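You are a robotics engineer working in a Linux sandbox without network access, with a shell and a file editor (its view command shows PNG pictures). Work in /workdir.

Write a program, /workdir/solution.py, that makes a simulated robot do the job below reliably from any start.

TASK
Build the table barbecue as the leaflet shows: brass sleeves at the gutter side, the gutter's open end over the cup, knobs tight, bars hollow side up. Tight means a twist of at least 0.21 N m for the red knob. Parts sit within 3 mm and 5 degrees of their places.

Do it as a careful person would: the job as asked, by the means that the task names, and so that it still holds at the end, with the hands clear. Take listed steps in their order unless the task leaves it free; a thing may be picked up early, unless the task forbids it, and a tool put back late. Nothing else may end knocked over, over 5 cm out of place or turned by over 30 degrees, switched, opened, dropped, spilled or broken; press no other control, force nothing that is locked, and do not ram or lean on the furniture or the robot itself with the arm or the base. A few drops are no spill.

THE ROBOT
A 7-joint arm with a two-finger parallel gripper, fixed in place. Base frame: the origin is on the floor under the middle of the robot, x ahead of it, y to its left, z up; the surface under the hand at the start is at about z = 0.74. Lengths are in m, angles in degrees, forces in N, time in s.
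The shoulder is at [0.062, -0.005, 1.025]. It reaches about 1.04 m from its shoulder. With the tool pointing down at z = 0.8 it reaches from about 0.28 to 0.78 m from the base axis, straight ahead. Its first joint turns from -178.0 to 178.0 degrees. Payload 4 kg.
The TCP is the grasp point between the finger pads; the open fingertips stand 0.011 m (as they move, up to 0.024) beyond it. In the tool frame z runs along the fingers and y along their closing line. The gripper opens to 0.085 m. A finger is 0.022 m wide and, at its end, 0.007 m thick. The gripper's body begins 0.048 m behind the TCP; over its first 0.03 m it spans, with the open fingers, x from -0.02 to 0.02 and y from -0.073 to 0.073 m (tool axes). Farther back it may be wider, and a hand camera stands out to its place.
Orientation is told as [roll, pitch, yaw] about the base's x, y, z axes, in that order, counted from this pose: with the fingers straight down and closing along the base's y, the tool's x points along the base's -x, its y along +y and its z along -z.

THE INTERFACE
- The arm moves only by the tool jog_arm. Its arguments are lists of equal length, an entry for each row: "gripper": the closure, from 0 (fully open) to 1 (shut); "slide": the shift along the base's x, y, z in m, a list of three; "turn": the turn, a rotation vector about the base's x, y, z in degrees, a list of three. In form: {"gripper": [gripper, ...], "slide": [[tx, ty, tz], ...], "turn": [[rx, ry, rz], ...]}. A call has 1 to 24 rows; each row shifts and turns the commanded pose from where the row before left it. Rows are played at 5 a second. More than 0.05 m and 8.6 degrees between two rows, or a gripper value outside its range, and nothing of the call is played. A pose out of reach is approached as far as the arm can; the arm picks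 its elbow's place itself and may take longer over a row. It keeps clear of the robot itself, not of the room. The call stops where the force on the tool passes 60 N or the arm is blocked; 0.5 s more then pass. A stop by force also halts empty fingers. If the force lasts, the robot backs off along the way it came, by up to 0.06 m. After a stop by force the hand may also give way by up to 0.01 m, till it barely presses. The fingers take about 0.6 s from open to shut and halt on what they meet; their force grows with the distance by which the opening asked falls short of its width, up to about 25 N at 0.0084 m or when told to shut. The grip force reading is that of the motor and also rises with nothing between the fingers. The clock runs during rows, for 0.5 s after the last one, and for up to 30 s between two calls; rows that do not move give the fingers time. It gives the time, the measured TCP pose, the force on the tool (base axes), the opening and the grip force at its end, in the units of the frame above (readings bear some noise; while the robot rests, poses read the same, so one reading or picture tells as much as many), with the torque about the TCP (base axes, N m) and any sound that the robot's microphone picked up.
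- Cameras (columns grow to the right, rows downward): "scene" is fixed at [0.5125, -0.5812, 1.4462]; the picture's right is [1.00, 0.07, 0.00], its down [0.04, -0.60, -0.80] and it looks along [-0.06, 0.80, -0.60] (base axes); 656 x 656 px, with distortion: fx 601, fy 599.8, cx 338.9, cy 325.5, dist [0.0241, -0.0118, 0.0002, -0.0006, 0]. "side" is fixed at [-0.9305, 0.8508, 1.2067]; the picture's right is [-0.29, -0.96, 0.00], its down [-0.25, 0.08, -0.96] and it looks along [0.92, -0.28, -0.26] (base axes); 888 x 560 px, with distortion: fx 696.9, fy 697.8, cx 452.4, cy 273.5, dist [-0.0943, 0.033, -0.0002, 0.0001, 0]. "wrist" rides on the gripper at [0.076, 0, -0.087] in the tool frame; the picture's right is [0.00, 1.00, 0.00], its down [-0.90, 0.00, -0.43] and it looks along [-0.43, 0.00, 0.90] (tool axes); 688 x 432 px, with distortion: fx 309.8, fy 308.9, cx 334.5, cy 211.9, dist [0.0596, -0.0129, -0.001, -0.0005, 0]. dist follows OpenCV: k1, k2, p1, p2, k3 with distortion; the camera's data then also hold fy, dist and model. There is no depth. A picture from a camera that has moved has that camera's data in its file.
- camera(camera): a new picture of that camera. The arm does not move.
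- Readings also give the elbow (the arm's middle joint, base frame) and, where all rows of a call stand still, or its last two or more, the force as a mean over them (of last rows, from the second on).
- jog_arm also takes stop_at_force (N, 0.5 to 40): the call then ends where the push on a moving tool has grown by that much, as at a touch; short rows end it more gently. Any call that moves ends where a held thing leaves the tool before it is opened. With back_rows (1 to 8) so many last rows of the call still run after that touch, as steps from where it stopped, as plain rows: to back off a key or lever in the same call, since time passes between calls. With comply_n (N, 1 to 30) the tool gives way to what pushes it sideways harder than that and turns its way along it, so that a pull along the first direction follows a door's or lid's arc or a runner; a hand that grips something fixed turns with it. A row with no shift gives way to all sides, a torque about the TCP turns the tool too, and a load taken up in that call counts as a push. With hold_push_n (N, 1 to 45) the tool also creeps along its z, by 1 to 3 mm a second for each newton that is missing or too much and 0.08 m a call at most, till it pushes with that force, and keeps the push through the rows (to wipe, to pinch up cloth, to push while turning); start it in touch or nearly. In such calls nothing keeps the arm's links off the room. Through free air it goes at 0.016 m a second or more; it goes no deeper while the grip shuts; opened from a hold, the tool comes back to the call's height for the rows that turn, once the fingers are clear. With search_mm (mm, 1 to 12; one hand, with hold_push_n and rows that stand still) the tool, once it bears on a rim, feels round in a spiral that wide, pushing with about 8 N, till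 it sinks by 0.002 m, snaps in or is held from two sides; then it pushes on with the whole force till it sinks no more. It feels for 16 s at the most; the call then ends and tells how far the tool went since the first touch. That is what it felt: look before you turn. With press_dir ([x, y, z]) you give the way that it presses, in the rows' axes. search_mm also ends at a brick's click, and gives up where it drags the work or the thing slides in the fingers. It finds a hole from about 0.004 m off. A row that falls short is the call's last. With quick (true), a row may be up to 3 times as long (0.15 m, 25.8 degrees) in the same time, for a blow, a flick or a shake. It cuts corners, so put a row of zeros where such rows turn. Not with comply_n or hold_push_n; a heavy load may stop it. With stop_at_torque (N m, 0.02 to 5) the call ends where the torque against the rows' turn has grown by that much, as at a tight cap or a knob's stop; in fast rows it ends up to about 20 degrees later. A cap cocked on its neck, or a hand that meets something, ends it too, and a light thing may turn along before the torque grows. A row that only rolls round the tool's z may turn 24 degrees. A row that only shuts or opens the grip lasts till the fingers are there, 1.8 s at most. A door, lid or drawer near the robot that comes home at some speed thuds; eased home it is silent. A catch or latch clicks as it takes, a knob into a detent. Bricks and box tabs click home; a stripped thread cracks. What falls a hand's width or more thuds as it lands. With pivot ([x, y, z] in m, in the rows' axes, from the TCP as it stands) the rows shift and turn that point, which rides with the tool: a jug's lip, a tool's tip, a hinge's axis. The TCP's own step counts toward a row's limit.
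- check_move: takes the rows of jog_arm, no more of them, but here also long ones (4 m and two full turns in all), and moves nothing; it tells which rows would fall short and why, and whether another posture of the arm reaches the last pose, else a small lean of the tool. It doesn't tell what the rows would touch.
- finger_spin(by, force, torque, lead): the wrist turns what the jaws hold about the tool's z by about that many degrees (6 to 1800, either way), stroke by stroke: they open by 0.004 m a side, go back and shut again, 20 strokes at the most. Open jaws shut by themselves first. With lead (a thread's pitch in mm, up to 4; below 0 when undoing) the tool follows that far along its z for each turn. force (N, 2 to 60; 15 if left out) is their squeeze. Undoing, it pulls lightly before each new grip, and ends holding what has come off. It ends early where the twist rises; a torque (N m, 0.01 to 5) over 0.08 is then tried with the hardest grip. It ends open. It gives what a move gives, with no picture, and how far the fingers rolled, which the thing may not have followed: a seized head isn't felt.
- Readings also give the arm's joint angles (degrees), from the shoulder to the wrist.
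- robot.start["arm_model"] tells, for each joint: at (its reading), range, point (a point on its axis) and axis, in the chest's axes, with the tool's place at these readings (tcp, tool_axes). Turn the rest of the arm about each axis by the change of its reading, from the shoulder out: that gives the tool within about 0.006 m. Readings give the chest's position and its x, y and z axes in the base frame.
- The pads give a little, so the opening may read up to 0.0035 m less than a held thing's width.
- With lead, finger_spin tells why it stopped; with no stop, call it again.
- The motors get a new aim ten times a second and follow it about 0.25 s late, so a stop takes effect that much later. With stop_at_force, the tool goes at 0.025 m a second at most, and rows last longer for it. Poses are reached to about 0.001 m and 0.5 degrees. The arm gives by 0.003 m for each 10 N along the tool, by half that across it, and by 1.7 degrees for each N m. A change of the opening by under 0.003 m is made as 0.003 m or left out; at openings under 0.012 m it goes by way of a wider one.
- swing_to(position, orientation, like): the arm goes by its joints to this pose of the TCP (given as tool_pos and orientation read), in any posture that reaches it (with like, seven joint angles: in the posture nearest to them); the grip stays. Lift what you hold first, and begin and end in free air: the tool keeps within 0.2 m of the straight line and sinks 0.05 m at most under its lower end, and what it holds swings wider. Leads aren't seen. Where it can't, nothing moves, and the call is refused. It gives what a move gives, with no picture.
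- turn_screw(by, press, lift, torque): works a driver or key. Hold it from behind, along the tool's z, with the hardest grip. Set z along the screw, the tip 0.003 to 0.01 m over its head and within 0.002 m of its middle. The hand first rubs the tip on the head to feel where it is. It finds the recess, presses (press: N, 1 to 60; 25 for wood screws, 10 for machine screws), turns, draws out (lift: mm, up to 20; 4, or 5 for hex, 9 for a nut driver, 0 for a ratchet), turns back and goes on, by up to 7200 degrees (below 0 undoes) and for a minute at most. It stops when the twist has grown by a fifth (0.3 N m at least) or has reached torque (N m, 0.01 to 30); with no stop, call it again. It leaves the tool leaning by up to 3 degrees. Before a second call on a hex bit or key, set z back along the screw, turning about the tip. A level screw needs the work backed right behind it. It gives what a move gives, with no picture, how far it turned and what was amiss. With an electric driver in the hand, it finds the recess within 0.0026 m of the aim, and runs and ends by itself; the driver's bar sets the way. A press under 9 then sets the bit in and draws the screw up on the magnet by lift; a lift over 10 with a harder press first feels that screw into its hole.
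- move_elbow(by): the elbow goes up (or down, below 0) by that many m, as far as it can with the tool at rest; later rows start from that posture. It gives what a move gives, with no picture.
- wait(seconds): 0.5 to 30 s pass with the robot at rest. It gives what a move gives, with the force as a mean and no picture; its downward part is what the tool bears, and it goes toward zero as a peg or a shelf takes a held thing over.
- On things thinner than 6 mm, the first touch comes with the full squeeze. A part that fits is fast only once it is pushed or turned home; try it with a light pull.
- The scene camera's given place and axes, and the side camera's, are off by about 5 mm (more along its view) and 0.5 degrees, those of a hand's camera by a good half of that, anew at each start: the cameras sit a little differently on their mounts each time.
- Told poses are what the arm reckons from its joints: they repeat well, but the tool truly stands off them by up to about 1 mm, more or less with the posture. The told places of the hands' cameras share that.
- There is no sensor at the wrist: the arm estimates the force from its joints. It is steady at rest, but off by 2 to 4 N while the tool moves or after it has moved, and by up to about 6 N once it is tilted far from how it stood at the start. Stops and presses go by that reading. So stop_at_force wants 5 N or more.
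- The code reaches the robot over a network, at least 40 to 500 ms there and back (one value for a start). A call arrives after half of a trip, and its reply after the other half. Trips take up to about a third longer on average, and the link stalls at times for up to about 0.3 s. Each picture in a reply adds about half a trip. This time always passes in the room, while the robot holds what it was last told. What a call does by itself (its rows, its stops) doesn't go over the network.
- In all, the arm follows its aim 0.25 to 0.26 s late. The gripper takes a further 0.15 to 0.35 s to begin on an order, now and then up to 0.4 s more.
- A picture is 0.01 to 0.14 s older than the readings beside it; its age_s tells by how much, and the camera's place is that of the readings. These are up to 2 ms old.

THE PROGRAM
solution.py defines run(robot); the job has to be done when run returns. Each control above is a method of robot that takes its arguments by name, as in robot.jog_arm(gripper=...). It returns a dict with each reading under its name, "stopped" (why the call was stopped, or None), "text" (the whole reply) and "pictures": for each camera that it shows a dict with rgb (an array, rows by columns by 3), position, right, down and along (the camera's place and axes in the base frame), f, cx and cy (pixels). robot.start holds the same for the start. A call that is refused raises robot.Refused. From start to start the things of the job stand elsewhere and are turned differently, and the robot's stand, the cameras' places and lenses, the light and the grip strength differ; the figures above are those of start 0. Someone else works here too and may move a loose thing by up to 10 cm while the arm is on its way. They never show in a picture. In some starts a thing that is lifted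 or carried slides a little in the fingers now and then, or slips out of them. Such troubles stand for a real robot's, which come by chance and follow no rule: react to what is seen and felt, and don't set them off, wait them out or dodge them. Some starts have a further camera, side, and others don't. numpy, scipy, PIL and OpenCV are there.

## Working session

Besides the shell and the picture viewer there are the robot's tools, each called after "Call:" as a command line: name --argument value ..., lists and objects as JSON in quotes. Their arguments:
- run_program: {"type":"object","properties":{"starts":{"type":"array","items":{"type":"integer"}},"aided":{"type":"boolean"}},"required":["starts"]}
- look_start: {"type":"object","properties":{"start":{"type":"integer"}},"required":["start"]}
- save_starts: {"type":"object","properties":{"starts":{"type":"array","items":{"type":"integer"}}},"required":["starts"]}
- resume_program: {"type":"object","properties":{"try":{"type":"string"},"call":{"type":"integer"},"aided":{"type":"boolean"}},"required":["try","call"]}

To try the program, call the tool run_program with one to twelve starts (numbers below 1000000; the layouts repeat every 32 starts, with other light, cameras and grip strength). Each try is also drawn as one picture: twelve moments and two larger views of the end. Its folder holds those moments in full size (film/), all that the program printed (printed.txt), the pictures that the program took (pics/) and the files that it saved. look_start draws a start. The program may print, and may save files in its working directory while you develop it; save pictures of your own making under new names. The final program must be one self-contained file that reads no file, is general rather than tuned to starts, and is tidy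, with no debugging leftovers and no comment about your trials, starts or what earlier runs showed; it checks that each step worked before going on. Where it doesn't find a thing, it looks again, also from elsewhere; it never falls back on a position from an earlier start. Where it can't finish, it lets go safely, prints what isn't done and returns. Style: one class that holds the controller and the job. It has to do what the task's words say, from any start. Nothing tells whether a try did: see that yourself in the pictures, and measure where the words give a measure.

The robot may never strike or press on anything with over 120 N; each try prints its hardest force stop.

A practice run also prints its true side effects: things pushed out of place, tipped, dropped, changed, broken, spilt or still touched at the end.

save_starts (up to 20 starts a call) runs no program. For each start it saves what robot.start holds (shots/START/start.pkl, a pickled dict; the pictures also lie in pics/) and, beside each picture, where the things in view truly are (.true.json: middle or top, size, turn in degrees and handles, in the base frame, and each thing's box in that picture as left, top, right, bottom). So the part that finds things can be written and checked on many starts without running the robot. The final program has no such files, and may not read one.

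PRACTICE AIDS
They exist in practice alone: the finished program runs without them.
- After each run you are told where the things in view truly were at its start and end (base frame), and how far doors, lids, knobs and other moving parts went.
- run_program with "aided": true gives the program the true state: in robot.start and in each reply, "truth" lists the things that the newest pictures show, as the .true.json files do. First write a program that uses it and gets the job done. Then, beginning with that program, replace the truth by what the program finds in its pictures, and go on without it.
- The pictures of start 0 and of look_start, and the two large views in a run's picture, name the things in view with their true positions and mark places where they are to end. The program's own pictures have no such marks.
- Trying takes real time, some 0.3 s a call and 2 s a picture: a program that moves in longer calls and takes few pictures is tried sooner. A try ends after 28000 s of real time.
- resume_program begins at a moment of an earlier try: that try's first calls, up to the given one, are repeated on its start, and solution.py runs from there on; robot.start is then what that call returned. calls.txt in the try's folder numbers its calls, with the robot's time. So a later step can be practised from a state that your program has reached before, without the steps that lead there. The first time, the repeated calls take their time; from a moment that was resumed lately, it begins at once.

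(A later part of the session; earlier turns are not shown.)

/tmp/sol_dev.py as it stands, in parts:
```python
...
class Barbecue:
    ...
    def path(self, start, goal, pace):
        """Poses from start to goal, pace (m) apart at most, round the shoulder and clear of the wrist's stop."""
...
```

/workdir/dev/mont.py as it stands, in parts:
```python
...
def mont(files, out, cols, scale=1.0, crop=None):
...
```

```bash
cd /workdir; sed -n 60,260p runs/031_start96/log.txt | cut -c1-200
```

```text
  36.2     black sleeve 0.243 0.073 278 [372.1 33.3 0.0 | 0.00 0.00 0.00]
  36.2 rescan {}
  36.2 bar [-525.5 -119.3 -0.0 | -0.00 -0.00 89.33]
  36.2 bar [-366.7 -166.6 -0.0 | 0.00 0.00 92.03]
  36.2 bar [-434.4 -120.4 -0.0 | -0.00 0.00 81.76]
  36.2 rail [452.9 -137.6 -0.0 | -0.00 -0.00 86.67]
  36.2 bar [-261.4 -160.1 0.0 | -0.00 -0.00 88.71]
  36.2 brick [357.0 -166.2 -0.0 | 0.00 -0.00 99.17]
  36.2 bar [-312.6 -152.6 -0.0 | -0.00 0.00 86.57]
  36.2 rail [532.1 -135.8 -0.0 | -0.00 -0.00 100.35]
  36.2 bar [-216.6 -177.5 0.0 | 0.00 0.00 89.79]
  36.2 brick [246.5 -193.9 0.0 | 0.00 -0.00 87.50]
  36.2 gutter [-55.5 -214.4 -0.0 | 0.00 0.00 0.52]
  36.2 cup [359.7 27.0 0.0 | 0.00 0.00 0.00]
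  36.2 black sleeve [111.2 -178.7 -0.0 | -0.00 0.00 -0.00]
  36.2 brass sleeve [-50.0 -272.5 -0.0 | -0.00 0.00 0.00]
  36.2 brass sleeve [-168.5 -298.2 -0.0 | -0.00 0.00 0.00]
  36.2 knob [240.7 -8.2 -0.0 | -0.00 0.00 0.00]
  36.2 knob [38.2 -263.1 0.0 | 0.00 -0.00 0.00]
  36.2 knob [-99.1 -266.3 0.0 | 0.00 0.00 0.00]
  36.2 knob [147.6 -285.8 -0.0 | 0.00 0.00 0.00]
  36.2 black sleeve [27.0 -318.0 -0.0 | -0.00 0.00 0.00]
  36.2 STEP brick [0.0 40.4 24.3 | 0.00 0.00 180.00] pitch 15 roll 0 cost 1.138 from [246.5 -193.9 0.0 | 0.00 -0.00 87.50]
  66.4   recheck 0.696 170 [1.4 -1.6 -0.0 | 0.00 -0.00 -0.05] 22.063
  68.2   recheck 0.734 120 [0.3 0.3 -0.0 | -0.00 0.00 -0.27] 0.000
  73.9   down 0.363 [0.7 -0.4 -0.2 | 0.12 -0.10 0.29] [-1.2, 0.4, 0.2]
  75.1   shut 55.400 28.700 [-2.5, 1.9, -0.1]
  76.1   lifted None 55.400 [-1.0, 0.8, -4.7] [-0.09, -0.33, -0.07]
  83.8   held 0.957 92 [0.1 -0.7 -0.1 | 0.09 -0.17 0.29] px 1.873 0.000
  83.8   base 0.808 423 [-0.3 0.8 -0.5 | -0.01 -0.00 0.01]
  87.7   held 0.943 92 [0.0 -0.7 0.1 | 0.09 -0.15 0.26] px 1.808 0.000
  87.7   base 0.792 335 [-0.3 0.8 -0.7 | -0.01 -0.00 0.03]
  91.5   over [0.0 -0.3 9.3 | -0.20 -0.10 0.19] [-1.7, 0.8, -4.2]
  92.9   set -0.567 [0.4 -0.2 -0.6 | -0.29 -0.10 -0.03] [-3.6, -0.2, 0.4] None
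  97.8   base 0.766 1189 [-0.2 0.5 0.1 | -0.01 -0.00 0.03]
  97.8   placed 0.994 170 [0.5 1.0 -1.2 | 0.02 0.06 0.01] 25.048
  97.8 DONE 0 True [ 37.  68. -26.  24.   9.  89.  88.]
  97.8 STEP brick [-0.0 -40.4 24.3 | 0.00 0.00 180.00] pitch 20 roll 0 cost 0.462 from [357.0 -166.2 -0.0 | 0.00 -0.00 99.17]
 103.6   recheck 0.648 170 [0.1 -1.1 -0.0 | -0.00 -0.00 -0.10] 6.102
 105.3   recheck 0.816 132 [-0.8 0.2 -0.0 | -0.00 0.00 -0.21] 0.000
 111.0   down -0.192 [0.1 -0.1 0.2 | -0.20 -0.20 0.26] [-1.6, 0.2, -0.5]
 112.2   shut 55.400 28.600 [-1.3, 0.3, -0.4]
 113.2   lifted None 55.400 [-0.4, 0.6, -5.9] [-0.05, -0.11, 0.03]
 121.1   held 0.924 91 [0.0 -0.7 -0.1 | 0.10 -0.07 0.41] px 1.788 0.000
 121.1   base 0.656 359 [0.4 0.4 -0.4 | -0.00 -0.00 0.03]
 125.2   held 0.945 91 [0.0 -0.7 -0.2 | 0.10 -0.20 0.38] px 1.794 0.000
 125.2   base 0.580 308 [0.3 0.3 -0.1 | 0.00 -0.01 0.05]
 129.1   over [1.1 0.0 9.1 | 0.29 0.09 0.13] [-1.9, 0.4, -6.1]
 131.0   set -0.477 [0.6 -0.4 -0.5 | 0.19 0.10 0.10] [-2.1, -0.8, -3.2] stopped in row 4: the force on the tool changed by as much as was asked; the commanded pose now lies on the row's line, as far a
 134.9   base 0.821 1088 [0.3 -0.1 0.0 | -0.01 -0.01 0.02]
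 134.9   placed 0.860 172 [-0.2 0.6 0.9 | 0.19 -0.84 0.17] 6.459
 134.9 DONE 1 True [ 25.  55. -34.  58.   8.  72.  86.]
 134.9 STEP cup [131.6 -120.0 9.0 | 0.00 0.00 90.00] pitch 15 roll 0 cost 0.263 from [359.7 27.0 0.0 | 0.00 0.00 0.00]
 140.2   recheck 0.869 129 [0.5 -0.7 0.0 | -0.00 0.00 0.00] 0.000
 142.3   recheck 0.809 129 [0.3 0.0 0.0 | 0.00 0.00 0.00] 0.000
 148.6   down 0.598 [0.1 0.1 -0.6 | 0.07 0.10 0.12] [-1.1, 0.7, -0.3]
 149.8   shut 34.700 29.100 [-1.1, 0.7, 0.0]
 149.8   recheck 0.815 152 [-0.2 -0.7 0.0 | 0.00 0.00 0.00] 0.000
 151.0   lifted None 34.700 [-1.7, 0.5, -1.5] [-0.11, -0.34, -0.02]
 156.5   held 0.792 142 [0.2 -0.6 -0.9 | 0.11 0.91 0.00] px 3.080 
 156.5   base 0.600 393 [1.3 0.6 -0.3 | 0.00 0.00 -0.01]
 160.4   held 0.824 140 [0.1 -0.0 0.5 | 0.02 0.29 -0.00] px 0.250 
 160.4   base 0.654 356 [1.7 1.0 0.3 | -0.01 -0.00 -0.04]
 163.9   over [0.2 -0.4 10.8 | -0.18 0.41 -0.26] [-0.7, 0.5, -0.5]
 165.5   set -0.869 [0.0 -0.4 -0.9 | -0.08 0.31 -0.23] [-1.8, 0.7, 2.9] None
 169.4   base 0.719 847 [1.2 0.7 -1.1 | -0.00 0.00 -0.08]
 169.4   placed 0.882 105 [0.7 1.1 0.5 | -0.49 0.03 -0.00] 
 169.4 DONE 2 True [29. 32. -7. 99.  3. 34.  8.]
 169.4 STEP gutter [-0.0 -116.0 50.0 | 0.00 0.00 0.00] pitch 20 roll 0 cost 0.184 from [-55.5 -214.4 -0.0 | 0.00 0.00 0.52]
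 173.7   recheck 0.876 539 [1.3 0.3 0.0 | -0.00 0.00 -0.18] 15.620
 175.5   recheck 0.757 370 [0.0 -0.6 -0.0 | 0.00 0.00 0.09] 0.000
 179.5   down -1.040 [-0.3 0.1 1.0 | -0.02 -0.10 0.05] [-0.9, 1.0, -1.5]
 180.8   shut 26.100 28.900 [-0.5, 1.4, -0.7]
 181.8   lifted None 26.100 [-0.7, -0.1, -2.4] [0.06, 0.03, 0.05]
 185.0   held 0.746 307 [0.0 0.7 0.3 | 0.82 -0.28 0.07] px 1.149 0.000
 185.0   base 0.820 403 [0.6 -0.1 -0.6 | 0.00 -0.01 0.03]
 186.5   held 0.771 307 [0.0 0.7 0.3 | 0.85 -0.50 0.08] px 1.165 0.000
 186.5   base 0.840 383 [0.0 0.8 -2.1 | -0.01 -0.00 0.02]
 188.6   over [-0.0 0.2 10.0 | 0.01 -0.10 -0.14] [-1.2, 0.7, -1.5]
 190.1   set -0.033 [-0.1 0.5 -0.0 | 0.09 -0.10 -0.08] [-2.3, -0.9, 2.5] None
 194.5   base 0.740 1212 [0.6 0.2 -0.8 | -0.04 -0.02 0.04]
 194.5   placed 0.762 539 [-0.3 0.7 0.2 | 0.42 0.57 -0.07] 19.624
 194.5    gutter way [np.float64(19.7), np.float64(-0.6)]
 194.5 DONE 3 True [ 15.  47. -44.  77.  12.  65.  81.]
 194.5 STEP brass sleeve [-135.0 -80.0 50.0 | 0.00 0.00 105.00] pitch 10 roll 0 cost 0.244 from [-50.0 -272.5 -0.0 | -0.00 0.00 0.00]
 198.6   recheck 0.869 84 [1.6 0.4 0.0 | -0.00 -0.00 0.00] 0.000
 200.8   recheck 0.893 114 [0.4 0.4 0.0 | -0.00 0.00 0.00] 0.000
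 206.6   down -0.741 [-0.1 -0.0 0.7 | 0.55 0.10 -0.27] [-1.0, 0.8, -0.2]
 207.8   shut 19.500 28.900 [-0.7, 0.8, -0.2]
 207.8   recheck 0.739 90 [-0.2 -0.8 0.0 | -0.00 0.00 0.00] 0.000
 209.1   lifted None 19.500 [-1.2, 0.1, -0.7] [-0.01, -0.19, -0.08]
 215.8   held 0.740 89 [-0.0 -0.7 -0.1 | 0.06 0.05 0.00] px 1.953 
 215.8   base 0.864 744 [0.3 -0.6 -0.3 | 0.01 0.01 0.04]
 219.5   held 0.713 89 [0.0 -0.7 0.0 | 0.04 0.05 -0.00] px 1.936 
 219.5   base 0.876 692 [0.4 -0.6 -0.3 | 0.01 0.01 0.06]
 223.1   over [0.4 0.4 51.9 | -0.10 0.01 -0.20] [0.0, 0.3, -1.0]
 228.8   set -0.273 [0.5 0.1 -0.3 | -0.10 -0.20 -0.20] [-1.2, -0.5, 2.6] None
 232.7   base 0.851 916 [0.1 -0.6 -0.6 | 0.01 0.01 0.04]
 232.7   placed 0.852 61 [0.1 0.9 0.2 | -0.30 0.04 0.00] 
 232.7 DONE 4 True [59. 39. -5. 76.  5. 56. -6.]
 232.7 STEP brass sleeve [135.0 -80.0 50.0 | 0.00 0.00 75.00] pitch 10 roll 0 cost 0.242 from [-168.5 -298.2 -0.0 | -0.00 0.00 0.00]
 236.6   recheck 0.816 84 [1.6 -0.6 0.0 | 0.00 -0.00 -0.00] 0.000
 238.3   recheck 0.867 114 [0.1 0.6 0.0 | -0.00 -0.00 0.00] 0.000
 242.5   down 0.482 [0.2 -0.5 -0.5 | 0.30 0.00 0.02] [-1.3, 0.7, -1.4]
 243.7   shut 20.700 28.300 [-1.2, 0.6, -1.4]
 243.7   recheck 0.816 93 [0.1 -0.2 0.0 | 0.00 0.00 0.00] 0.000
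 245.0   lifted None 20.700 [-0.6, 0.5, -1.7] [0.11, -0.11, 0.06]
 254.1   held 0.877 98 [-0.0 -0.6 -0.3 | 0.10 0.07 0.00] px 1.637 
 254.1   base 0.702 791 [1.2 1.2 0.9 | -0.00 0.01 -0.01]
 256.4   held 0.818 98 [-0.0 -0.6 -0.1 | 0.09 0.02 0.00] px 1.621 
 256.4   base 0.697 740 [1.4 1.1 0.5 | 0.00 0.00 -0.04]
 260.0   over [0.1 -0.3 51.9 | -0.00 -0.00 -0.28] [-0.6, -0.5, -1.2]
 264.4   set -0.349 [-0.0 0.4 -0.3 | 0.10 -0.00 -0.26] [-1.0, -0.2, 2.1] None
 268.6   base 0.726 939 [0.8 1.0 0.6 | -0.00 0.00 0.02]
 268.6   placed 0.819 72 [0.5 0.5 -0.1 | -0.31 0.08 0.02] 
 268.6 DONE 5 True [40. 36.  6. 81. -3. 54. -4.]
 268.6 STEP black sleeve [-135.0 80.0 50.0 | 0.00 0.00 105.00] pitch 20 roll 0 cost 0.277 from [111.2 -178.7 -0.0 | -0.00 0.00 -0.00]
 272.4   recheck 0.963 82 [0.8 0.8 0.0 | 0.00 0.00 0.00] 0.000
 273.9   recheck 0.937 83 [0.3 -0.0 0.0 | -0.00 0.00 0.00] 0.000
 280.3   down -0.802 [-0.3 -0.3 0.7 | -0.01 -0.20 0.30] [-1.0, 0.5, 0.9]
 281.4   shut 20.700 29.100 [-0.9, 0.2, 0.6]
 281.4   recheck 0.725 77 [0.3 -0.4 0.0 | 0.00 -0.00 0.00] 0.000
 282.7   lifted None 20.700 [-0.8, 1.2, -1.3] [-0.02, -0.18, 0.02]
 292.9   held 0.763 77 [-0.1 -0.6 0.4 | 0.09 -0.17 -0.00] px 1.885 
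 292.9   base 0.816 519 [-0.8 -0.3 -0.8 | -0.00 0.01 0.03]
 296.8   held 0.816 77 [-0.1 -0.6 0.3 | 0.10 -0.16 -0.00] px 1.897 
 296.8   base 0.819 471 [-1.0 -0.3 -0.8 | -0.00 0.00 0.05]
 300.7   over [0.2 -0.2 62.4 | -0.00 0.20 0.03] [-0.2, 2.2, -1.0]
 305.8   set -0.282 [0.2 -0.8 -0.3 | 0.09 0.10 0.06] [-1.0, 0.9, 2.3] None
 309.7   base 0.792 754 [-0.6 -0.4 -0.7 | 0.00 -0.00 0.03]
 309.7   placed 0.667 55 [0.7 0.3 0.1 | -0.10 0.02 -0.00] 
 309.7 DONE 6 True [ 64.  54.  15.  48. -15.  60.   8.]
 309.7 STEP black sleeve [135.0 80.0 50.0 | 0.00 0.00 90.00] pitch 15 roll 0 cost 0.172 from [27.0 -318.0 -0.0 | -0.00 0.00 0.00]
 315.2   recheck 0.893 84 [1.5 -1.2 0.0 | -0.00 0.00 0.00] 0.000
 317.3   recheck 0.899 91 [0.4 0.4 0.0 | -0.00 -0.00 0.00] 0.000
 323.5   down -1.025 [-0.2 -0.0 1.0 | -0.21 0.20 0.02] [-2.2, 1.1, -0.4]
 324.7   shut 20.700 29.600 [-2.1, 0.8, -1.0]
 324.7   recheck 0.744 106 [-0.1 -0.4 -0.0 | -0.00 0.00 -0.00] 0.000
 325.9   lifted None 20.700 [-1.3, 0.7, -0.8] [0.04, -0.14, 0.04]
 335.0   held 0.622 107 [-0.0 -0.6 -0.2 | -0.03 -0.07 0.00] px 1.529 
 335.0   base 0.795 644 [0.1 1.1 -0.4 | -0.00 -0.00 -0.04]
 338.8   held 0.685 107 [-0.0 -0.6 -0.0 | -0.08 -0.09 -0.00] px 1.616 
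 338.8   base 0.808 566 [0.2 1.2 -0.7 | 0.00 -0.00 -0.05]
 342.4   over [0.0 -0.0 62.0 | 0.00 0.00 0.23] [-0.5, 0.9, -0.3]
 347.4   set -0.118 [0.6 0.6 -0.1 | -0.00 0.00 0.23] [-2.5, -0.1, 3.0] None
 351.3   base 0.793 892 [-0.1 1.5 0.2 | -0.01 0.00 0.01]
 351.3   placed 0.839 72 [0.0 0.4 -0.0 | -0.24 0.13 -0.00] 
 351.3 DONE 7 True [ 44.  57.  23.  41. -23.  70.  17.]
 351.3 STEP rail [0.0 80.0 82.9 | -6.00 0.00 180.00] pitch 10 roll 6 cost 3.130 from [452.9 -137.6 -0.0 | -0.00 -0.00 86.67]
 356.8   recheck 0.906 363 [0.7 -0.4 -0.0 | 0.00 -0.00 -0.08] 73.923
 359.0   recheck 0.878 239 [-0.3 -0.7 0.0 | 0.00 0.00 -0.00] 0.000
 364.4   down -0.024 [-0.0 -0.1 0.0 | 0.15 -0.20 0.30] [-1.2, 0.5, -1.1]
 365.7   shut 17.900 28.700 [-2.2, 0.4, -0.2]
 366.7   lifted None 17.900 [-0.5, 0.8, -2.8] [-0.14, -0.11, -0.01]
 375.1 NOTE travel stopped in row 7: the held thing left the tool; the commande [ 37.  61.   5.  33. -14.  80.  84.]
 375.1 FAILED 5.100 stopped in row 7: the held thing left the tool; the commanded pose is now the measured one held at [102.8 63.0 132.2 | -4.83 0.16 162.23]
 379.1 NOTE truth [[142, 52, 56, 0]]
 389.2 NOTE follow 0.661 [-0.4 1.0 0.0 | -0.00 0.00 0.03]
 389.2 NOTE askew ['0.70/1489', '0.70/1489', '0.70/1490']
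 389.2 NOTE found askew [102.8 61.7 48.0 | -2.13 -0.32 167.00]
 389.2 rescan {}
 389.2 STEP rail [0.0 80.0 82.9 | -6.00 0.00 180.00] pitch 0 roll 6 cost 4.895 from [102.8 61.7 48.0 | -2.13 -0.32 167.00]
 405.5   recheck 0.831 419 [-0.0 0.0 0.0 | 0.00 -0.00 -0.06] 62.009
 407.3   recheck 0.906 223 [-0.1 -0.6 0.0 | 0.00 0.00 0.02] 0.000
 412.2   down 0.040 [-0.1 0.4 -0.0 | -0.07 0.08 -0.02] [-0.7, 0.3, -1.1]
 413.4   shut 17.900 29.100 [-0.6, 0.5, -0.9]
 415.6   lifted None 17.900 [-0.7, 0.0, -1.8] [0.15, -0.09, -0.08]
 418.9   held 0.777 185 [-0.2 -0.7 0.3 | 0.20 0.32 -0.50] px 2.673 24.645
 418.9   base 0.928 316 [-1.0 1.6 1.3 | -0.01 -0.01 -0.06]
 422.8   held 0.765 185 [0.0 0.1 0.0 | 0.20 -0.03 -0.01] px 0.072 24.595
 422.8   base 0.831 349 [-1.3 1.8 1.6 | -0.01 -0.01 -0.08]
 426.6   over [-0.1 -3.5 30.2 | -0.00 -0.11 -0.28] [-1.2, 1.2, -2.5]
 428.8   set 0.066 [0.4 -1.1 9.3 | 0.01 0.20 -0.35] [-2.3, 1.3, -0.8] None
 432.5   base 0.658 817 [-1.1 0.8 1.0 | -0.01 -0.00 -0.01]
 432.5   placed 0.322 398 [-3.7 -2.2 -0.8 | 2.37 0.01 0.03] -30.265
 443.1 NOTE follow 0.722 [-0.6 0.4 0.0 | -0.00 0.00 0.05]
 443.1   base 0.725 2881 [-0.6 0.4 -0.0 | -0.01 0.02 0.04]
 443.1   placed 0.227 1298 [-0.5 -0.7 -3.4 | 1.12 -0.79 -0.10] -102.293
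 453.8 NOTE follow 0.722 [-0.6 0.3 -0.0 | -0.00 0.00 0.04]
 453.8 NOTE askew ['0.24/1417', '0.21/1460', '0.21/1203']
 453.8 rescan {'rail': 1}
 488.5     fallen bar ['0.79 0.00', '0.79 0.00', '0.71 0.00', '0.26 0.00']
 488.5     fallen bar ['0.80 0.00', '0.80 0.00', '0.45 0.00', '0.27 0.00']
 488.5     fallen knob ['0.58 0.00', '0.58 0.00', '0.43 0.00', '0.39 0.01', '0.33 0.00']
 488.5     fallen rail ['0.16 0.00', '0.16 0.00', '0.20 0.00', '0.19 0.00']
 488.5     rail 0.211 0.160 991 [290.6 -324.2 0.0 | -0.00 0.00 0.47]
 488.5     fallen rail ['0.13 0.00', '0.20 0.00', '0.24 0.00', '0.15 0.00']
 488.5     rail 0.186 0.197 870 [65.3 -326.2 -0.0 | -0.00 -0.00 0.62]
 488.5     fallen rail ['0.11 0.00', '0.11 0.00', '0.18 0.00', '0.25 0.00']
 488.5     rail 0.158 0.248 537 [592.0 49.0 16.0 | 180.00 0.00 90.02]
 488.5     fallen rail ['0.19 0.00', '0.19 0.00', '0.28 0.00', '0.22 0.00']
 488.5     rail 0.154 0.188 755 [506.5 -323.4 0.0 | 0.00 -0.00 0.07]
 488.5     fallen knob ['0.58 0.00', '0.58 0.00', '0.43 0.00', '0.38 0.01', '0.33 0.00']
 488.5     knob 0.670 0.576 210 [39.1 -264.0 0.0 | 0.00 0.00 0.00]
 488.5 rescan {'rail': 1}
 521.2     fallen bar ['0.78 0.00', '0.78 0.00', '0.72 0.00', '0.28 0.00']
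 521.2     fallen knob ['0.55 0.00', '0.55 0.00', '0.38 0.00', '0.32 0.01', '0.28 0.00']
 521.2     fallen rail ['0.14 0.00', '0.15 0.00', '0.26 0.00', '0.30 0.00']
 521.2     rail 0.241 0.297 792 [445.8 -316.2 16.0 | 180.00 -0.00 0.10]
 521.2     fallen rail ['0.16 0.00', '0.16 0.00', '0.23 0.00', '0.19 0.00']
 521.2     rail 0.216 0.164 1266 [236.2 -324.7 0.0 | -0.00 0.00 0.21]
```

View /workdir/runs/031_start96/film.png

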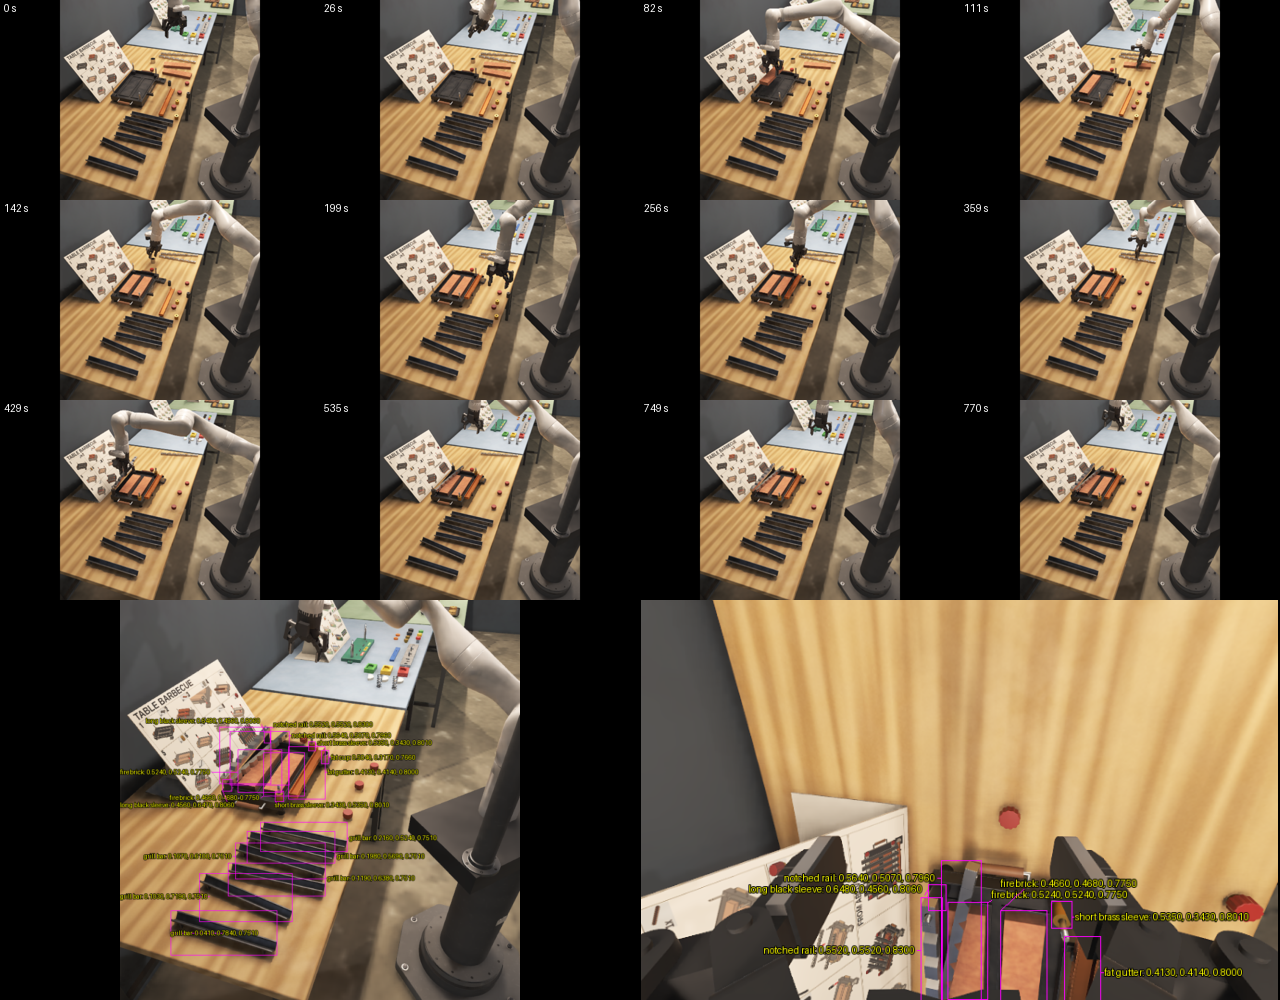

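```bash
cd /workdir; grep -n "camera" runs/031_start96/calls.txt | awk '{print $0}' | sed -n 55,100p | cut -c1-120; cat dev/mont.py; cat dev/x9.py; cat dev/x13.py
```

```text
228:228 335.1 s camera
233:233 338.9 s camera
242:242 351.4 s camera
244:244 356.9 s camera
246:246 359.1 s camera
259:259 379.2 s camera
260:260 379.4 s camera
262:262 381.8 s camera
264:264 385.6 s camera
266:266 389.4 s camera
268:268 405.6 s camera
270:270 407.4 s camera
278:278 419.0 s camera
283:283 422.9 s camera
292:292 432.6 s camera
294:294 435.6 s camera
296:296 439.4 s camera
298:298 443.1 s camera
300:300 446.3 s camera
302:302 450.1 s camera
304:304 453.9 s camera
306:306 471.8 s camera
308:308 475.0 s camera
310:310 478.0 s camera
312:312 482.0 s camera
314:314 485.8 s camera
316:316 488.6 s camera
318:318 503.4 s camera
320:320 506.6 s camera
322:322 510.7 s camera
324:324 514.7 s camera
326:326 517.9 s camera
328:328 521.3 s camera
329:329 534.7 s camera
330:330 534.9 s camera
332:332 539.6 s camera
334:334 541.8 s camera
344:344 561.0 s camera
346:346 562.5 s camera
355:355 572.5 s camera
357:357 577.8 s camera
359:359 581.0 s camera
361:361 583.9 s camera
363:363 588.0 s camera
365:365 591.7 s camera
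367:367 594.5 s camera
import cv2, sys, numpy as np
def mont(files, out, cols, scale=1.0, crop=None):
    ims=[]
    for f in files:
        im=cv2.imread(f) if isinstance(f,str) else f
        if crop: im=im[crop[1]:crop[3],crop[0]:crop[2]]
        im=cv2.resize(im,None,fx=scale,fy=scale,interpolation=cv2.INTER_AREA if scale<1 else cv2.INTER_CUBIC)
        ims.append(im)
    h=max(i.shape[0] for i in ims); w=max(i.shape[1] for i in ims)
    rows=(len(ims)+cols-1)//cols
    M=np.zeros((rows*h,cols*w,3),np.uint8)
    for k,i in enumerate(ims):
        M[(k//cols)*h:(k//cols)*h+i.shape[0],(k%cols)*w:(k%cols)*w+i.shape[1]]=i
    cv2.imwrite(out,M)
import warnings; warnings.simplefilter("ignore")

class Dev(Barbecue):
    NAMES={'firebrick':'brick','fat cup':'cup','fat gutter':'gutter','notched rail':'rail','short brass sleeve':'brass sleeve','long black sleeve':'black sleeve','grill bar':'bar'}
    def truths(self):
        d={}
        for cam in ('scene','wrist'):
            for t in self.robot.camera(camera=cam).get('truth') or []:
                d[t['name'],tuple(t['centre'])]=t
        return list(d.values())
    def tell(self,kind):
        if 'truth' not in self.robot.start: return
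        B=np.linalg.inv(self.base.pose)
        self.log('NOTE truth',[(self.apply(B,t['centre'])/MM).round().astype(int).tolist()+[t['tilt']] for t in self.truths() if self.NAMES.get(t['name'],'knob')==kind and not any(p.kind==kind and np.linalg.norm(p.pose[:2,3]-t['centre'][:2])<0.003 and not t['tilt']>6 for p in self.parts)])
    def after(self,step,done):
        k=step.number-1
        self.log('DONE',k,done,np.round(self.state['joint angles'])); dump(self,'state%d.pkl'%k)
    def grade(self):
        if 'truth' not in self.robot.start or self.base is None: return
        import json
        T=self.truths(); json.dump(dict(truth=T,base=self.base.pose.tolist()),open('end.json','w'))

def run(robot):
    b=Dev(robot)
    try: b.run()
    except Exception:
        import traceback; b.log('NOTE CRASH',traceback.format_exc()); print(traceback.format_exc()[-600:])
    b.grade()
import warnings; warnings.simplefilter("ignore")

class Dev(Barbecue):
    NAMES={'firebrick':'brick','fat cup':'cup','fat gutter':'gutter','notched rail':'rail','short brass sleeve':'brass sleeve','long black sleeve':'black sleeve','grill bar':'bar'}
    def truths(self):
        d={}
        for cam in ('scene','wrist'):
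            for t in self.robot.camera(camera=cam).get('truth') or []:
                d[t['name'],tuple(t['centre'])]=t
        return list(d.values())
    def tell(self,kind):
        if 'truth' not in self.robot.start: return
        B=np.linalg.inv(self.base.pose)
        self.log('NOTE truth',[(self.apply(B,t['centre'])/MM).round().astype(int).tolist()+[t['tilt']] for t in self.truths() if self.NAMES.get(t['name'],'knob')==kind and not any(p.kind==kind and np.linalg.norm(p.pose[:2,3]-t['centre'][:2])<0.003 and not t['tilt']>6 for p in self.parts)])
    def after(self,step,done):
        k=step.number-1
        self.log('DONE',k,done,np.round(self.state['joint angles'])); dump(self,'state%d.pkl'%k)
    def grade(self):
        if 'truth' not in self.robot.start or self.base is None: return
        import json
        T=self.truths(); json.dump(dict(truth=T,base=self.base.pose.tolist()),open('end.json','w'))


def run(robot):
    b=resumed(robot,'/workdir/runs/023_start11/state6.pkl',11,cls=Dev)
    try: b.after(b.steps[7],b.install(b.steps[7]))
    except Exception:
        import traceback; b.log('NOTE CRASH',traceback.format_exc()); print(traceback.format_exc()[-600:])
```

```bash
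cd /workdir; python -c "
import sys; sys.path.insert(0,'dev')
from mont import mont
P='runs/031_start96/pics/'
import os
print(sorted(f for f in os.listdir(P) if f.endswith('png'))[55:85])
"
```

```text
['247_wrist.png', '255_wrist.png', '259_wrist.png', '264_wrist.png', '274_wrist.png', '276_wrist.png', '279_wrist.png', '293_scene.png', '294_wrist.png', '296_wrist.png', '298_wrist.png', '300_wrist.png', '303_wrist.png', '305_wrist.png', '313_wrist.png', '318_wrist.png', '328_wrist.png', '330_wrist.png', '332_wrist.png', '334_wrist.png', '336_wrist.png', '338_wrist.png', '341_wrist.png', '343_wrist.png', '345_wrist.png', '348_wrist.png', '350_wrist.png', '352_wrist.png', '354_wrist.png', '357_wrist.png']
```

```bash
cd /workdir; python -c "
import sys; sys.path.insert(0,'dev')
from mont import mont
P='runs/031_start96/pics/'
mont([P+'%d_wrist.png'%k for k in (296,298,300,303,305,313,318,328)],'v/a.png',2,1.0)
"
```

```text
(no output)
```

View /workdir/v/a.png

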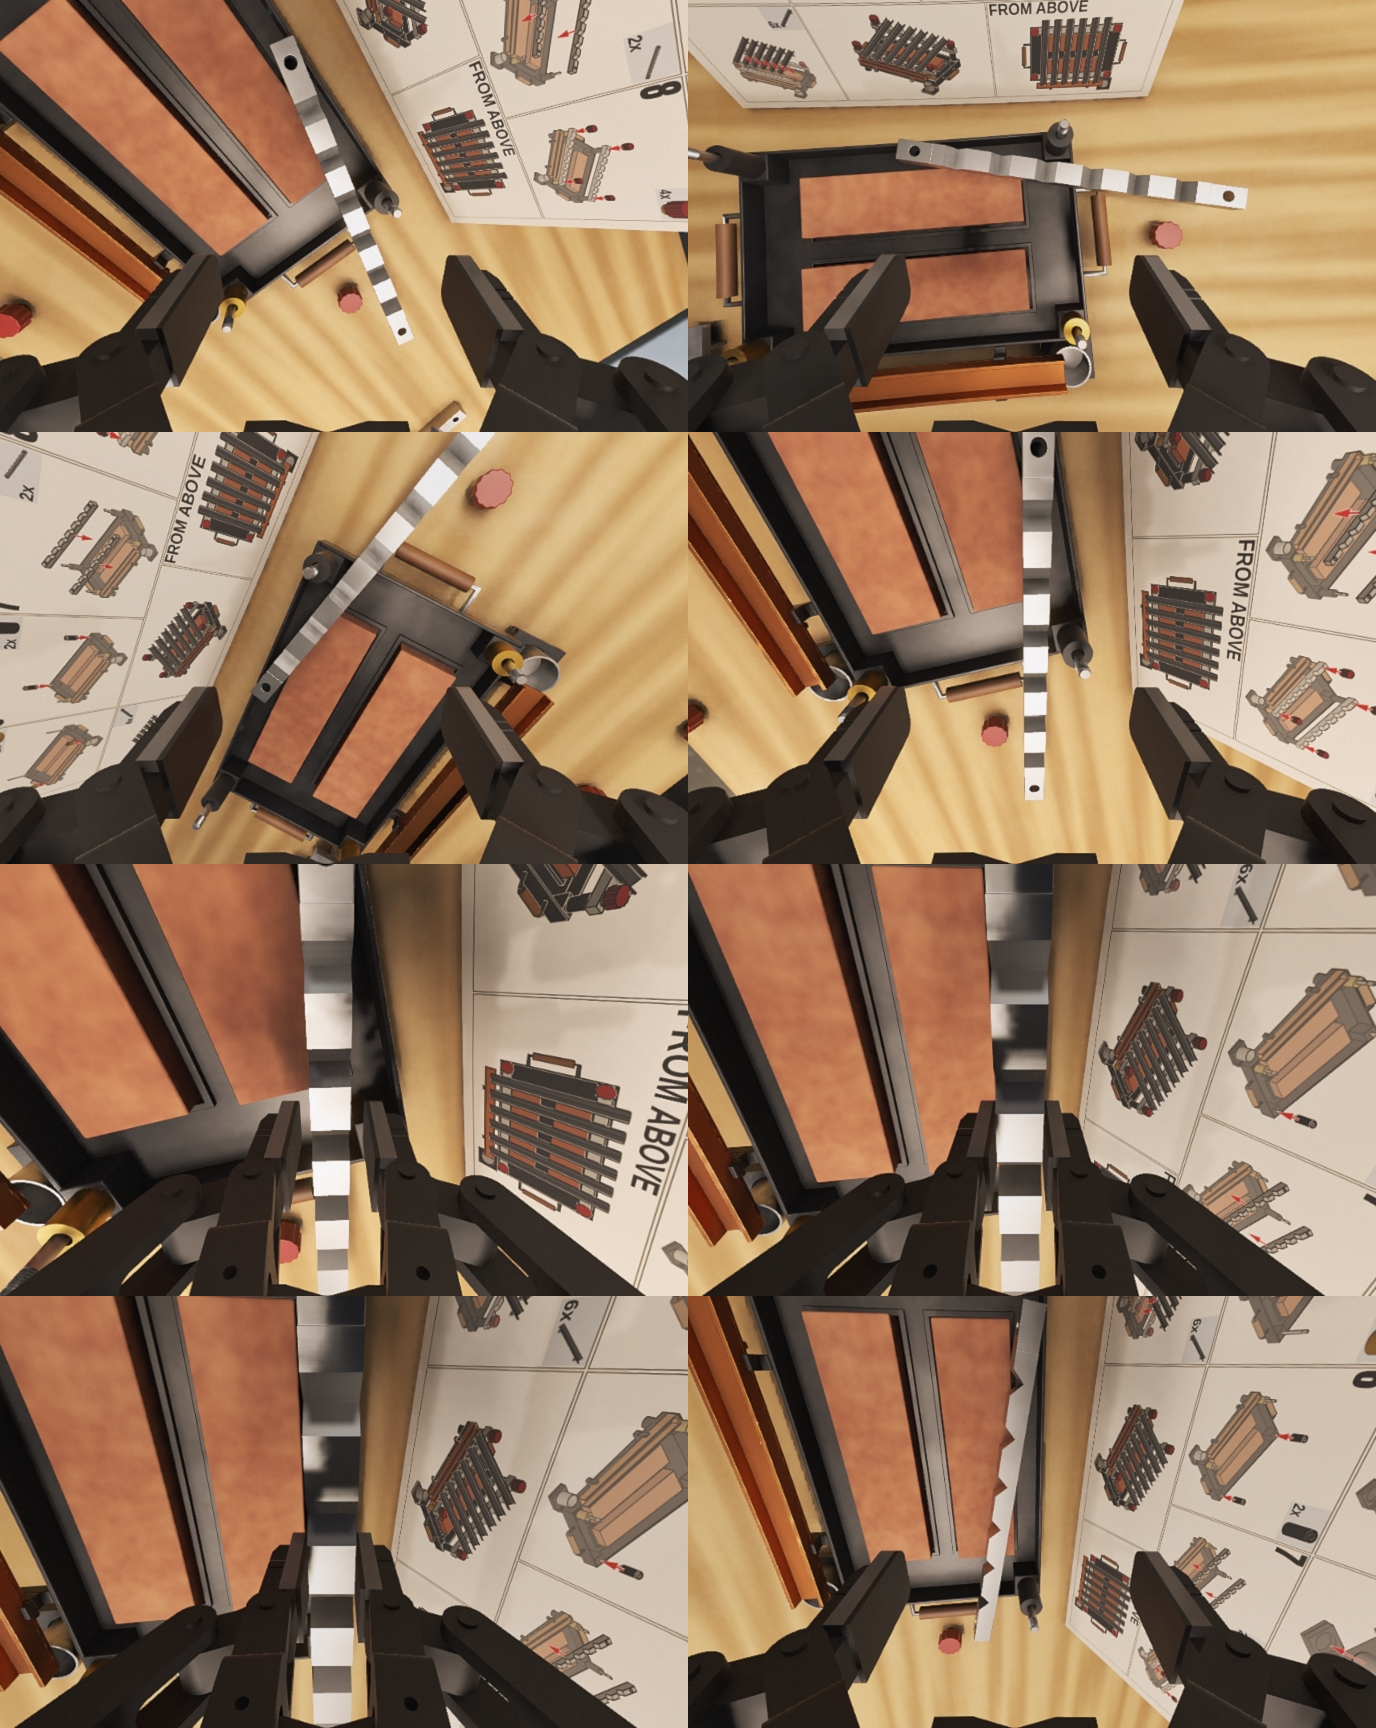

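```bash
cd /workdir; for s in 97 98 99 100 101 102 103 104 105 106 108; do echo "== $s $(tail -1 runs/031_start$s/log.txt | cut -c1-8)"; grep -E "NOTE|FAILED|NO PLAN|tight False" runs/031_start$s/log.txt | grep -v "NOTE follow" | cut -c1-170; done; cat dev/cond.py | head -40
```

```text
== 97 2257.3  
  69.5 FAILED 63.200 None held at None
  72.3 NOTE truth [[263, -81, 11, 0]]
  82.9 NOTE askew ['0.53/668', '0.62/663', '0.34/726']
 105.0 FAILED 64.000 None held at None
 107.9 NOTE truth []
 119.1 NOTE askew ['0.84/667', '0.84/667', '0.84/667']
 168.1 NOTE straightened [ 78.  58.  57.  64. -26.  74. -78.] [ 43.  12.  -1.  88.   0.  80. -78.] None
 212.6 NOTE straightened [ 85.  47.  53.  85. -18.  62. -80.] [ 44.  13.  -1.  88.   0.  80. -80.] None
 306.0 NOTE askew ['0.79/1589', '0.74/1681', '0.74/1680']
 306.0 NOTE found askew [0.6 -114.9 51.1 | -0.27 0.61 -0.37]
 306.0 NOTE misfit 2.025
 306.0 NOTE truth []
 542.0 NOTE travel stopped in row 4: the held thing left the tool; the commande [-21.  54. -39.  83.  35.  48.  14.]
 542.0 FAILED 6.000 stopped in row 4: the held thing left the tool; the commanded pose is now the measured one held at [381.5 -112.0 36.3 | -0.10 0.20 85.45]
 546.2 NOTE truth []
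 557.0 NOTE askew ['0.87/1550', '0.87/1550', '0.87/1550']
1273.1 NOTE travel stopped in row 8: the held thing left the tool; the commande [ 17.  35. -31. 127.  18.  26.  90.]
1273.1 FAILED 16.000 stopped in row 8: the held thing left the tool; the commanded pose is now the measured one held at [-31.5 -244.9 19.9 | 0.20 0.10 -165.09]
1277.5 NOTE truth []
1287.8 NOTE askew ['0.37/348', '0.28/288', '0.33/301']
1303.3 FAILED 36.400 None held at None
1306.5 NOTE truth []
1317.0 NOTE askew ['0.29/319', '0.29/319', '0.29/319']
1371.6 NOTE straightened [-48.  66. -66. 117.  24.   6.  57.] [16. 13. -5. 88.  1. 80. 56.] None
== 98 2158.3  
   5.7 NOTE straightened [-42.  25. -64.  91.  23.  78. 155.] [ -3.  13.  -7.  88.   2.  80. 118.] None
  86.6 NOTE travel stopped in row 4: the held thing left the tool; the commande [ 16.  32.  -6. 104.  -6.  31.  30.]
  86.6 FAILED 43.300 stopped in row 4: the held thing left the tool; the commanded pose is now the measured one held at [225.8 -175.7 90.1 | -0.10 -0.00 91.05]
  91.1 NOTE truth []
 102.5 NOTE askew ['0.83/666', '0.83/666', '0.83/666']
 175.8 NOTE travel stopped in row 5: the held thing left the tool; the commande [ 12.  30. -12. 103.   0.  34.  23.]
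 175.8 FAILED 43.300 stopped in row 5: the held thing left the tool; the commanded pose is now the measured one held at [224.6 -176.2 116.4 | -0.00 -0.20 90.07]
 180.2 NOTE truth []
 191.7 NOTE askew ['0.81/666', '0.81/666', '0.81/666']
 309.5 NOTE straightened [ 11.  50. -54.  77.  21.  66.  76.] [46. 13. -4. 88.  1. 80. 75.] None
 364.8 FAILED 8.500 None held at [-64.4 -285.4 0.2 | 0.39 0.30 45.14]
 369.4 NOTE truth [[2, -241, 11, 0]]
 380.1 NOTE askew ['0.21/282', '0.18/318', '0.20/283']
 964.8 NOTE straightened [ 43.  69. -54.  16.  28.  89.  60.] [56. 12. -2. 88.  0. 80. 60.] None
1623.7 NOTE straightened [ 65.  49.  55.  63. -29.  82. -72.] [ 34.  13.  -3.  88.   1.  80. -73.] None
2080.7 NOTE straightened [ 70.  33.  39. 110.  67. -22. -75.] [ 39.  13.  -6.  88.   1.  80. -76.] None
== 99 2233.0  
 127.8 FAILED 63.200 None held at None
 130.8 NOTE truth [[271, -164, 11, 0]]
 142.4 NOTE askew ['0.32/740', '0.25/739', '0.27/739']
 188.8 NOTE straightened [ 67.  66.  63.  43. -36.  85. -75.] [ 37.  12.  -4.  88.   1.  80. -76.] None
 514.7 NOTE straightened [ 72.  77.  87. 100. -52.  45. -27.] [  4.  13.  -4.  88.   1.  80. -28.] None
== 100 2079.0  
 113.6 NOTE straightened [ 73.  65.  63.  48. -34.  84. -78.] [ 40.  13.  -6.  88.   1.  80. -79.] None
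 160.7 FAILED 42.900 None held at None
 164.2 NOTE truth [[408, 96, 17, 0]]
 177.2 NOTE askew ['0.10/411', '0.08/496', '0.07/495']
 263.1 NOTE straightened [ 86.  41.  51.  89. -12.  62. -83.] [ 45.  12.   0.  88.  -0.  80. -83.] None
== 101 1812.0  
 372.7 NOTE straightened [ 31.  62. -64.  44.  44.  90.  65.] [50. 12. -3. 88.  0. 79. 65.] None
 730.1 NOTE straightened [ 62.  56.  52.  42. -31.  92. -78.] [ 38.  13.  -4.  88.   1.  80. -78.] None
1211.9 NOTE straightened [ 44.  43. -51.  75.  33.  76.  66.] [65. 13. -6. 88.  2. 80. 65.] None
1228.3 NOTE travel stopped in row 10: the held thing left the tool; the command [ 29.  34.  -2. 120. -14.  32. 134.]
1228.3 FAILED 16.500 stopped in row 10: the held thing left the tool; the commanded pose is now the measured one held at [129.0 -217.1 19.9 | 0.10 -0.30 -162.04]
1232.0 NOTE truth []
1241.4 NOTE askew ['0.05/375', '0.03/287', '0.02/419']
1318.8 NOTE straightened [ 77.  34.  50.  88. -17.  68. -76.] [ 37.  13.  -4.  88.   1.  80. -76.] None
== 102 2061.7  
 386.3 FAILED 29.300 None held at None
 389.6 NOTE truth [[-137, 77, 66, 0], [230, -212, 16, 0]]
 399.8 NOTE askew ['0.15/321', '0.17/296', '0.09/342']
 492.9 NOTE straightened [ 32.  59. -55.  45.  36.  87.  67.] [50. 13. -3. 88.  1. 80. 66.] None
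1527.7 NOTE straightened [ 83.  38.  63.  89. -25.  71. -68.] [ 37.  13.  -4.  88.   1.  80. -69.] None
1832.1 NOTE travel stopped in row 14: the arm was blocked (arm near the robot's [ 97.  30.   3.  99.  22.  40. -67.]
== 103 2060.9  
 826.0 NOTE straightened [ 31.  73. -54.  20.   9.  78.  70.] [52. 12. -2. 88.  0. 80. 70.] None
 870.1 NOTE straightened [ 52.  66.  50.  21. -22.  81. -51.] [ 34.  12.   0.  88.   0.  80. -52.] None
1171.7 NOTE straightened [ 12.  73. -55.  19.  10.  78.  70.] [33. 12. -2. 88.  0. 79. 70.] None
1853.7 FAILED 12.000 stopped in row 2: the held thing left the tool; the commanded pose is now the measured one held at [-264.1 -163.0 20.0 | -0.00 -0.10 89.51]
1857.8 NOTE truth []
1868.5 NOTE askew ['0.86/2745', '0.86/2745', '0.86/2745']
== 104 2163.2  
== 105 2035.3  
1476.2 NOTE travel stopped in row 21: the held thing left the tool; the command [-65.  49. -50.  83.  32.  58.  40.]
1476.2 FAILED 15.700 stopped in row 21: the held thing left the tool; the commanded pose is now the measured one held at [203.1 -78.7 109.2 | -0.20 -0.00 117.21]
1480.2 NOTE truth []
1490.0 NOTE askew ['0.73/328', '0.72/315', '0.72/298']
1792.5 NOTE straightened [-55.  43. -54.  78.  35.  76.  64.] [-32.  13.  -7.  88.   2.  80.  62.] None
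== 106 2216.1  
 157.0 NOTE travel stopped in row 7: the held thing left the tool; the commande [ 26.  55.  11.  70. -22.  32.  21.]
 157.0 FAILED 23.500 stopped in row 7: the held thing left the tool; the commanded pose is now the measured one held at [285.5 23.3 37.9 | 0.09 -0.30 71.47]
 161.0 NOTE truth [[326, 64, 17, 0]]
 172.7 NOTE askew ['0.20/421', '0.13/497', '0.11/425']
 849.8 NOTE travel stopped in row 15: the held thing left the tool; the command [ 22.  67. -22.  26.  11.  77.  38.]
 849.8 FAILED 15.700 stopped in row 15: the held thing left the tool; the commanded pose is now the measured one held at [186.1 80.7 123.8 | -0.10 -0.20 113.40]
 853.9 NOTE truth []
 864.5 NOTE askew ['0.23/339', '0.20/335', '0.19/331']
2005.2 NOTE travel stopped in row 7: the held thing left the tool; the commande [ 80.  44.   7.  94.  17.  26. -48.]
2005.2 FAILED 12.300 stopped in row 7: the held thing left the tool; the commanded pose is now the measured one held at [-256.6 -111.0 31.9 | -0.09 -1.00 86.59]
2009.4 NOTE truth [[-101, -3, 90, 4], [-291, -139, 11, 0]]
2020.0 NOTE askew ['0.83/2463', '0.32/2627', '0.33/2328']
== 108 2159.5  
 112.8 NOTE straightened [ 70.  64.  63.  51. -35.  82. -73.] [ 37.  13.  -3.  88.   1.  80. -73.] None
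 161.2 FAILED 42.800 None held at None
 165.2 NOTE truth [[322, 162, 17, 0]]
 179.4 NOTE askew ['0.25/497', '0.11/496', '0.10/496']
 230.4 NOTE straightened [-29.  39. -54. 113.  17.  17.  33.] [19. 13. -5. 88.  1. 80. 32.] None
 380.4 NOTE travel stopped in row 11: the held thing left the tool; the command [ 16.  33. -38. 123.  32.  26.  14.]
 380.4 FAILED 8.300 stopped in row 11: the held thing left the tool; the commanded pose is now the measured one held at [-88.8 -228.0 43.6 | 0.10 0.40 135.48]
 385.0 NOTE truth [[-55, -241, 16, 0]]
 395.9 NOTE askew ['0.44/294', '0.41/296', '0.34/296']
 423.3 NOTE travel stopped in row 6: the held thing left the tool; the commande [ 44.  57. -35.  48.  35.  73. -31.]
 423.3 FAILED 8.300 stopped in row 6: the held thing left the tool; the commanded pose is now the measured one held at [-169.8 80.3 132.1 | -0.10 -0.00 84.55]
 428.0 NOTE truth [[-202, 85, 16, 0]]
 440.7 NOTE askew ['0.92/295', '0.34/379', '0.30/294']
 448.9 NOTE straightened [ 37.  56. -55.  52.  47.  79.  36.] [54. 13. -3. 88.  1. 80. 35.] None
 630.1 NOTE straightened [ 86.  49.  64.  81. -20.  68. -73.] [ 37.  13.  -3.  88.   1.  80. -73.] None
1561.6 NOTE straightened [ 25.  47. -59.  74.  40.  80.  61.] [51. 12. -2. 88.  0. 80. 61.] None
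1612.8 NOTE straightened [ 59.  48.  63.  70. -33.  80. -69.] [ 19.  13.  -7.  88.   2.  80. -70.] None
import sys,re
# one line a step
def short(l):
    l=l[7:].strip(); l=re.sub(r'\.(\d)\d+',r'.\1',l) if l.startswith(('set','down','over')) else l
    return l
for d in sys.argv[1:]:
    print('==',d); out=''
    L=open('/workdir/runs/%s/log.txt'%d).read().split('\n'); on=False
    for l in L:
        w=l.split()
        if len(w)<2: continue
        k=w[1]; nums=re.findall(r'-?\d+\.?\d*',l[7:])
        if k=='STEP':
            on=True; print(out); m=re.search(r'STEP (.*?) \[(\S+) (\S+).*pitch (-?\d+) roll (\d+)',l); out='%s %s p%s r%s:'%(w[0].split('.')[0],m[1][:6],m[4],m[5])
        elif not on: continue
        elif k=='recheck': out+=' rc%s'%w[2][1:4]+('(%s,%s)'%(nums[2],nums[3]) if abs(float(nums[2]))+abs(float(nums[3]))>3.5 else '')
        elif k=='held':
            px=float(w[w.index('px')+1]); out+=' h%s'%w[2][1:4]+('(%s,%s,%s|%s)'%(nums[2],nums[3],nums[4],nums[6]) if px>2.5 else '')
        elif k=='base' and on: out+=' B(%s,%s,%s|%s)'%(nums[2],nums[3],nums[4],nums[7]) if max(abs(float(x)) for x in nums[2:5])>1.5 or float(nums[0])<.5 else ''
        elif k=='set': out+='' if out.endswith(' set%.1f'%float(w[2])) else ' set%.1f'%float(w[2])
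        elif k=='down': out+=' down%.1f'%float(w[2]) if abs(float(w[2]))>1.5 else ''
        elif k=='placed': out+=' P%s(%s,%s,%s|%.1f,%.1f,%.1f)'%(w[2][1:4],*nums[2:5],*map(float,nums[5:8]))+(' e%.0f'%float(nums[8]) if len(nums)>8 else '')
        elif k in('lifted','carried'): out+=' '+l[7:].strip()[:70] if w[2]!='None' else ''
        elif k=='twist': out+=' t%s'%nums[0]
        elif k=='knob' and 'ridge' in l: out+=' k%s/%s'%(nums[3],w[-1])
        elif k=='first': out+=' first%s'%nums[3]
        elif k in('tight','FAILED','NO','rescan','felt','borne'): out+=' '+l[7:].strip()[:60 if k not in('felt','borne') else 4]
        elif k=='stroke' and w[-1]!='None': out+=' STOP'
        elif k in ('NOTE',): out+=' <'+l[7:].strip()[5:90]+'>'
    print(out)
```

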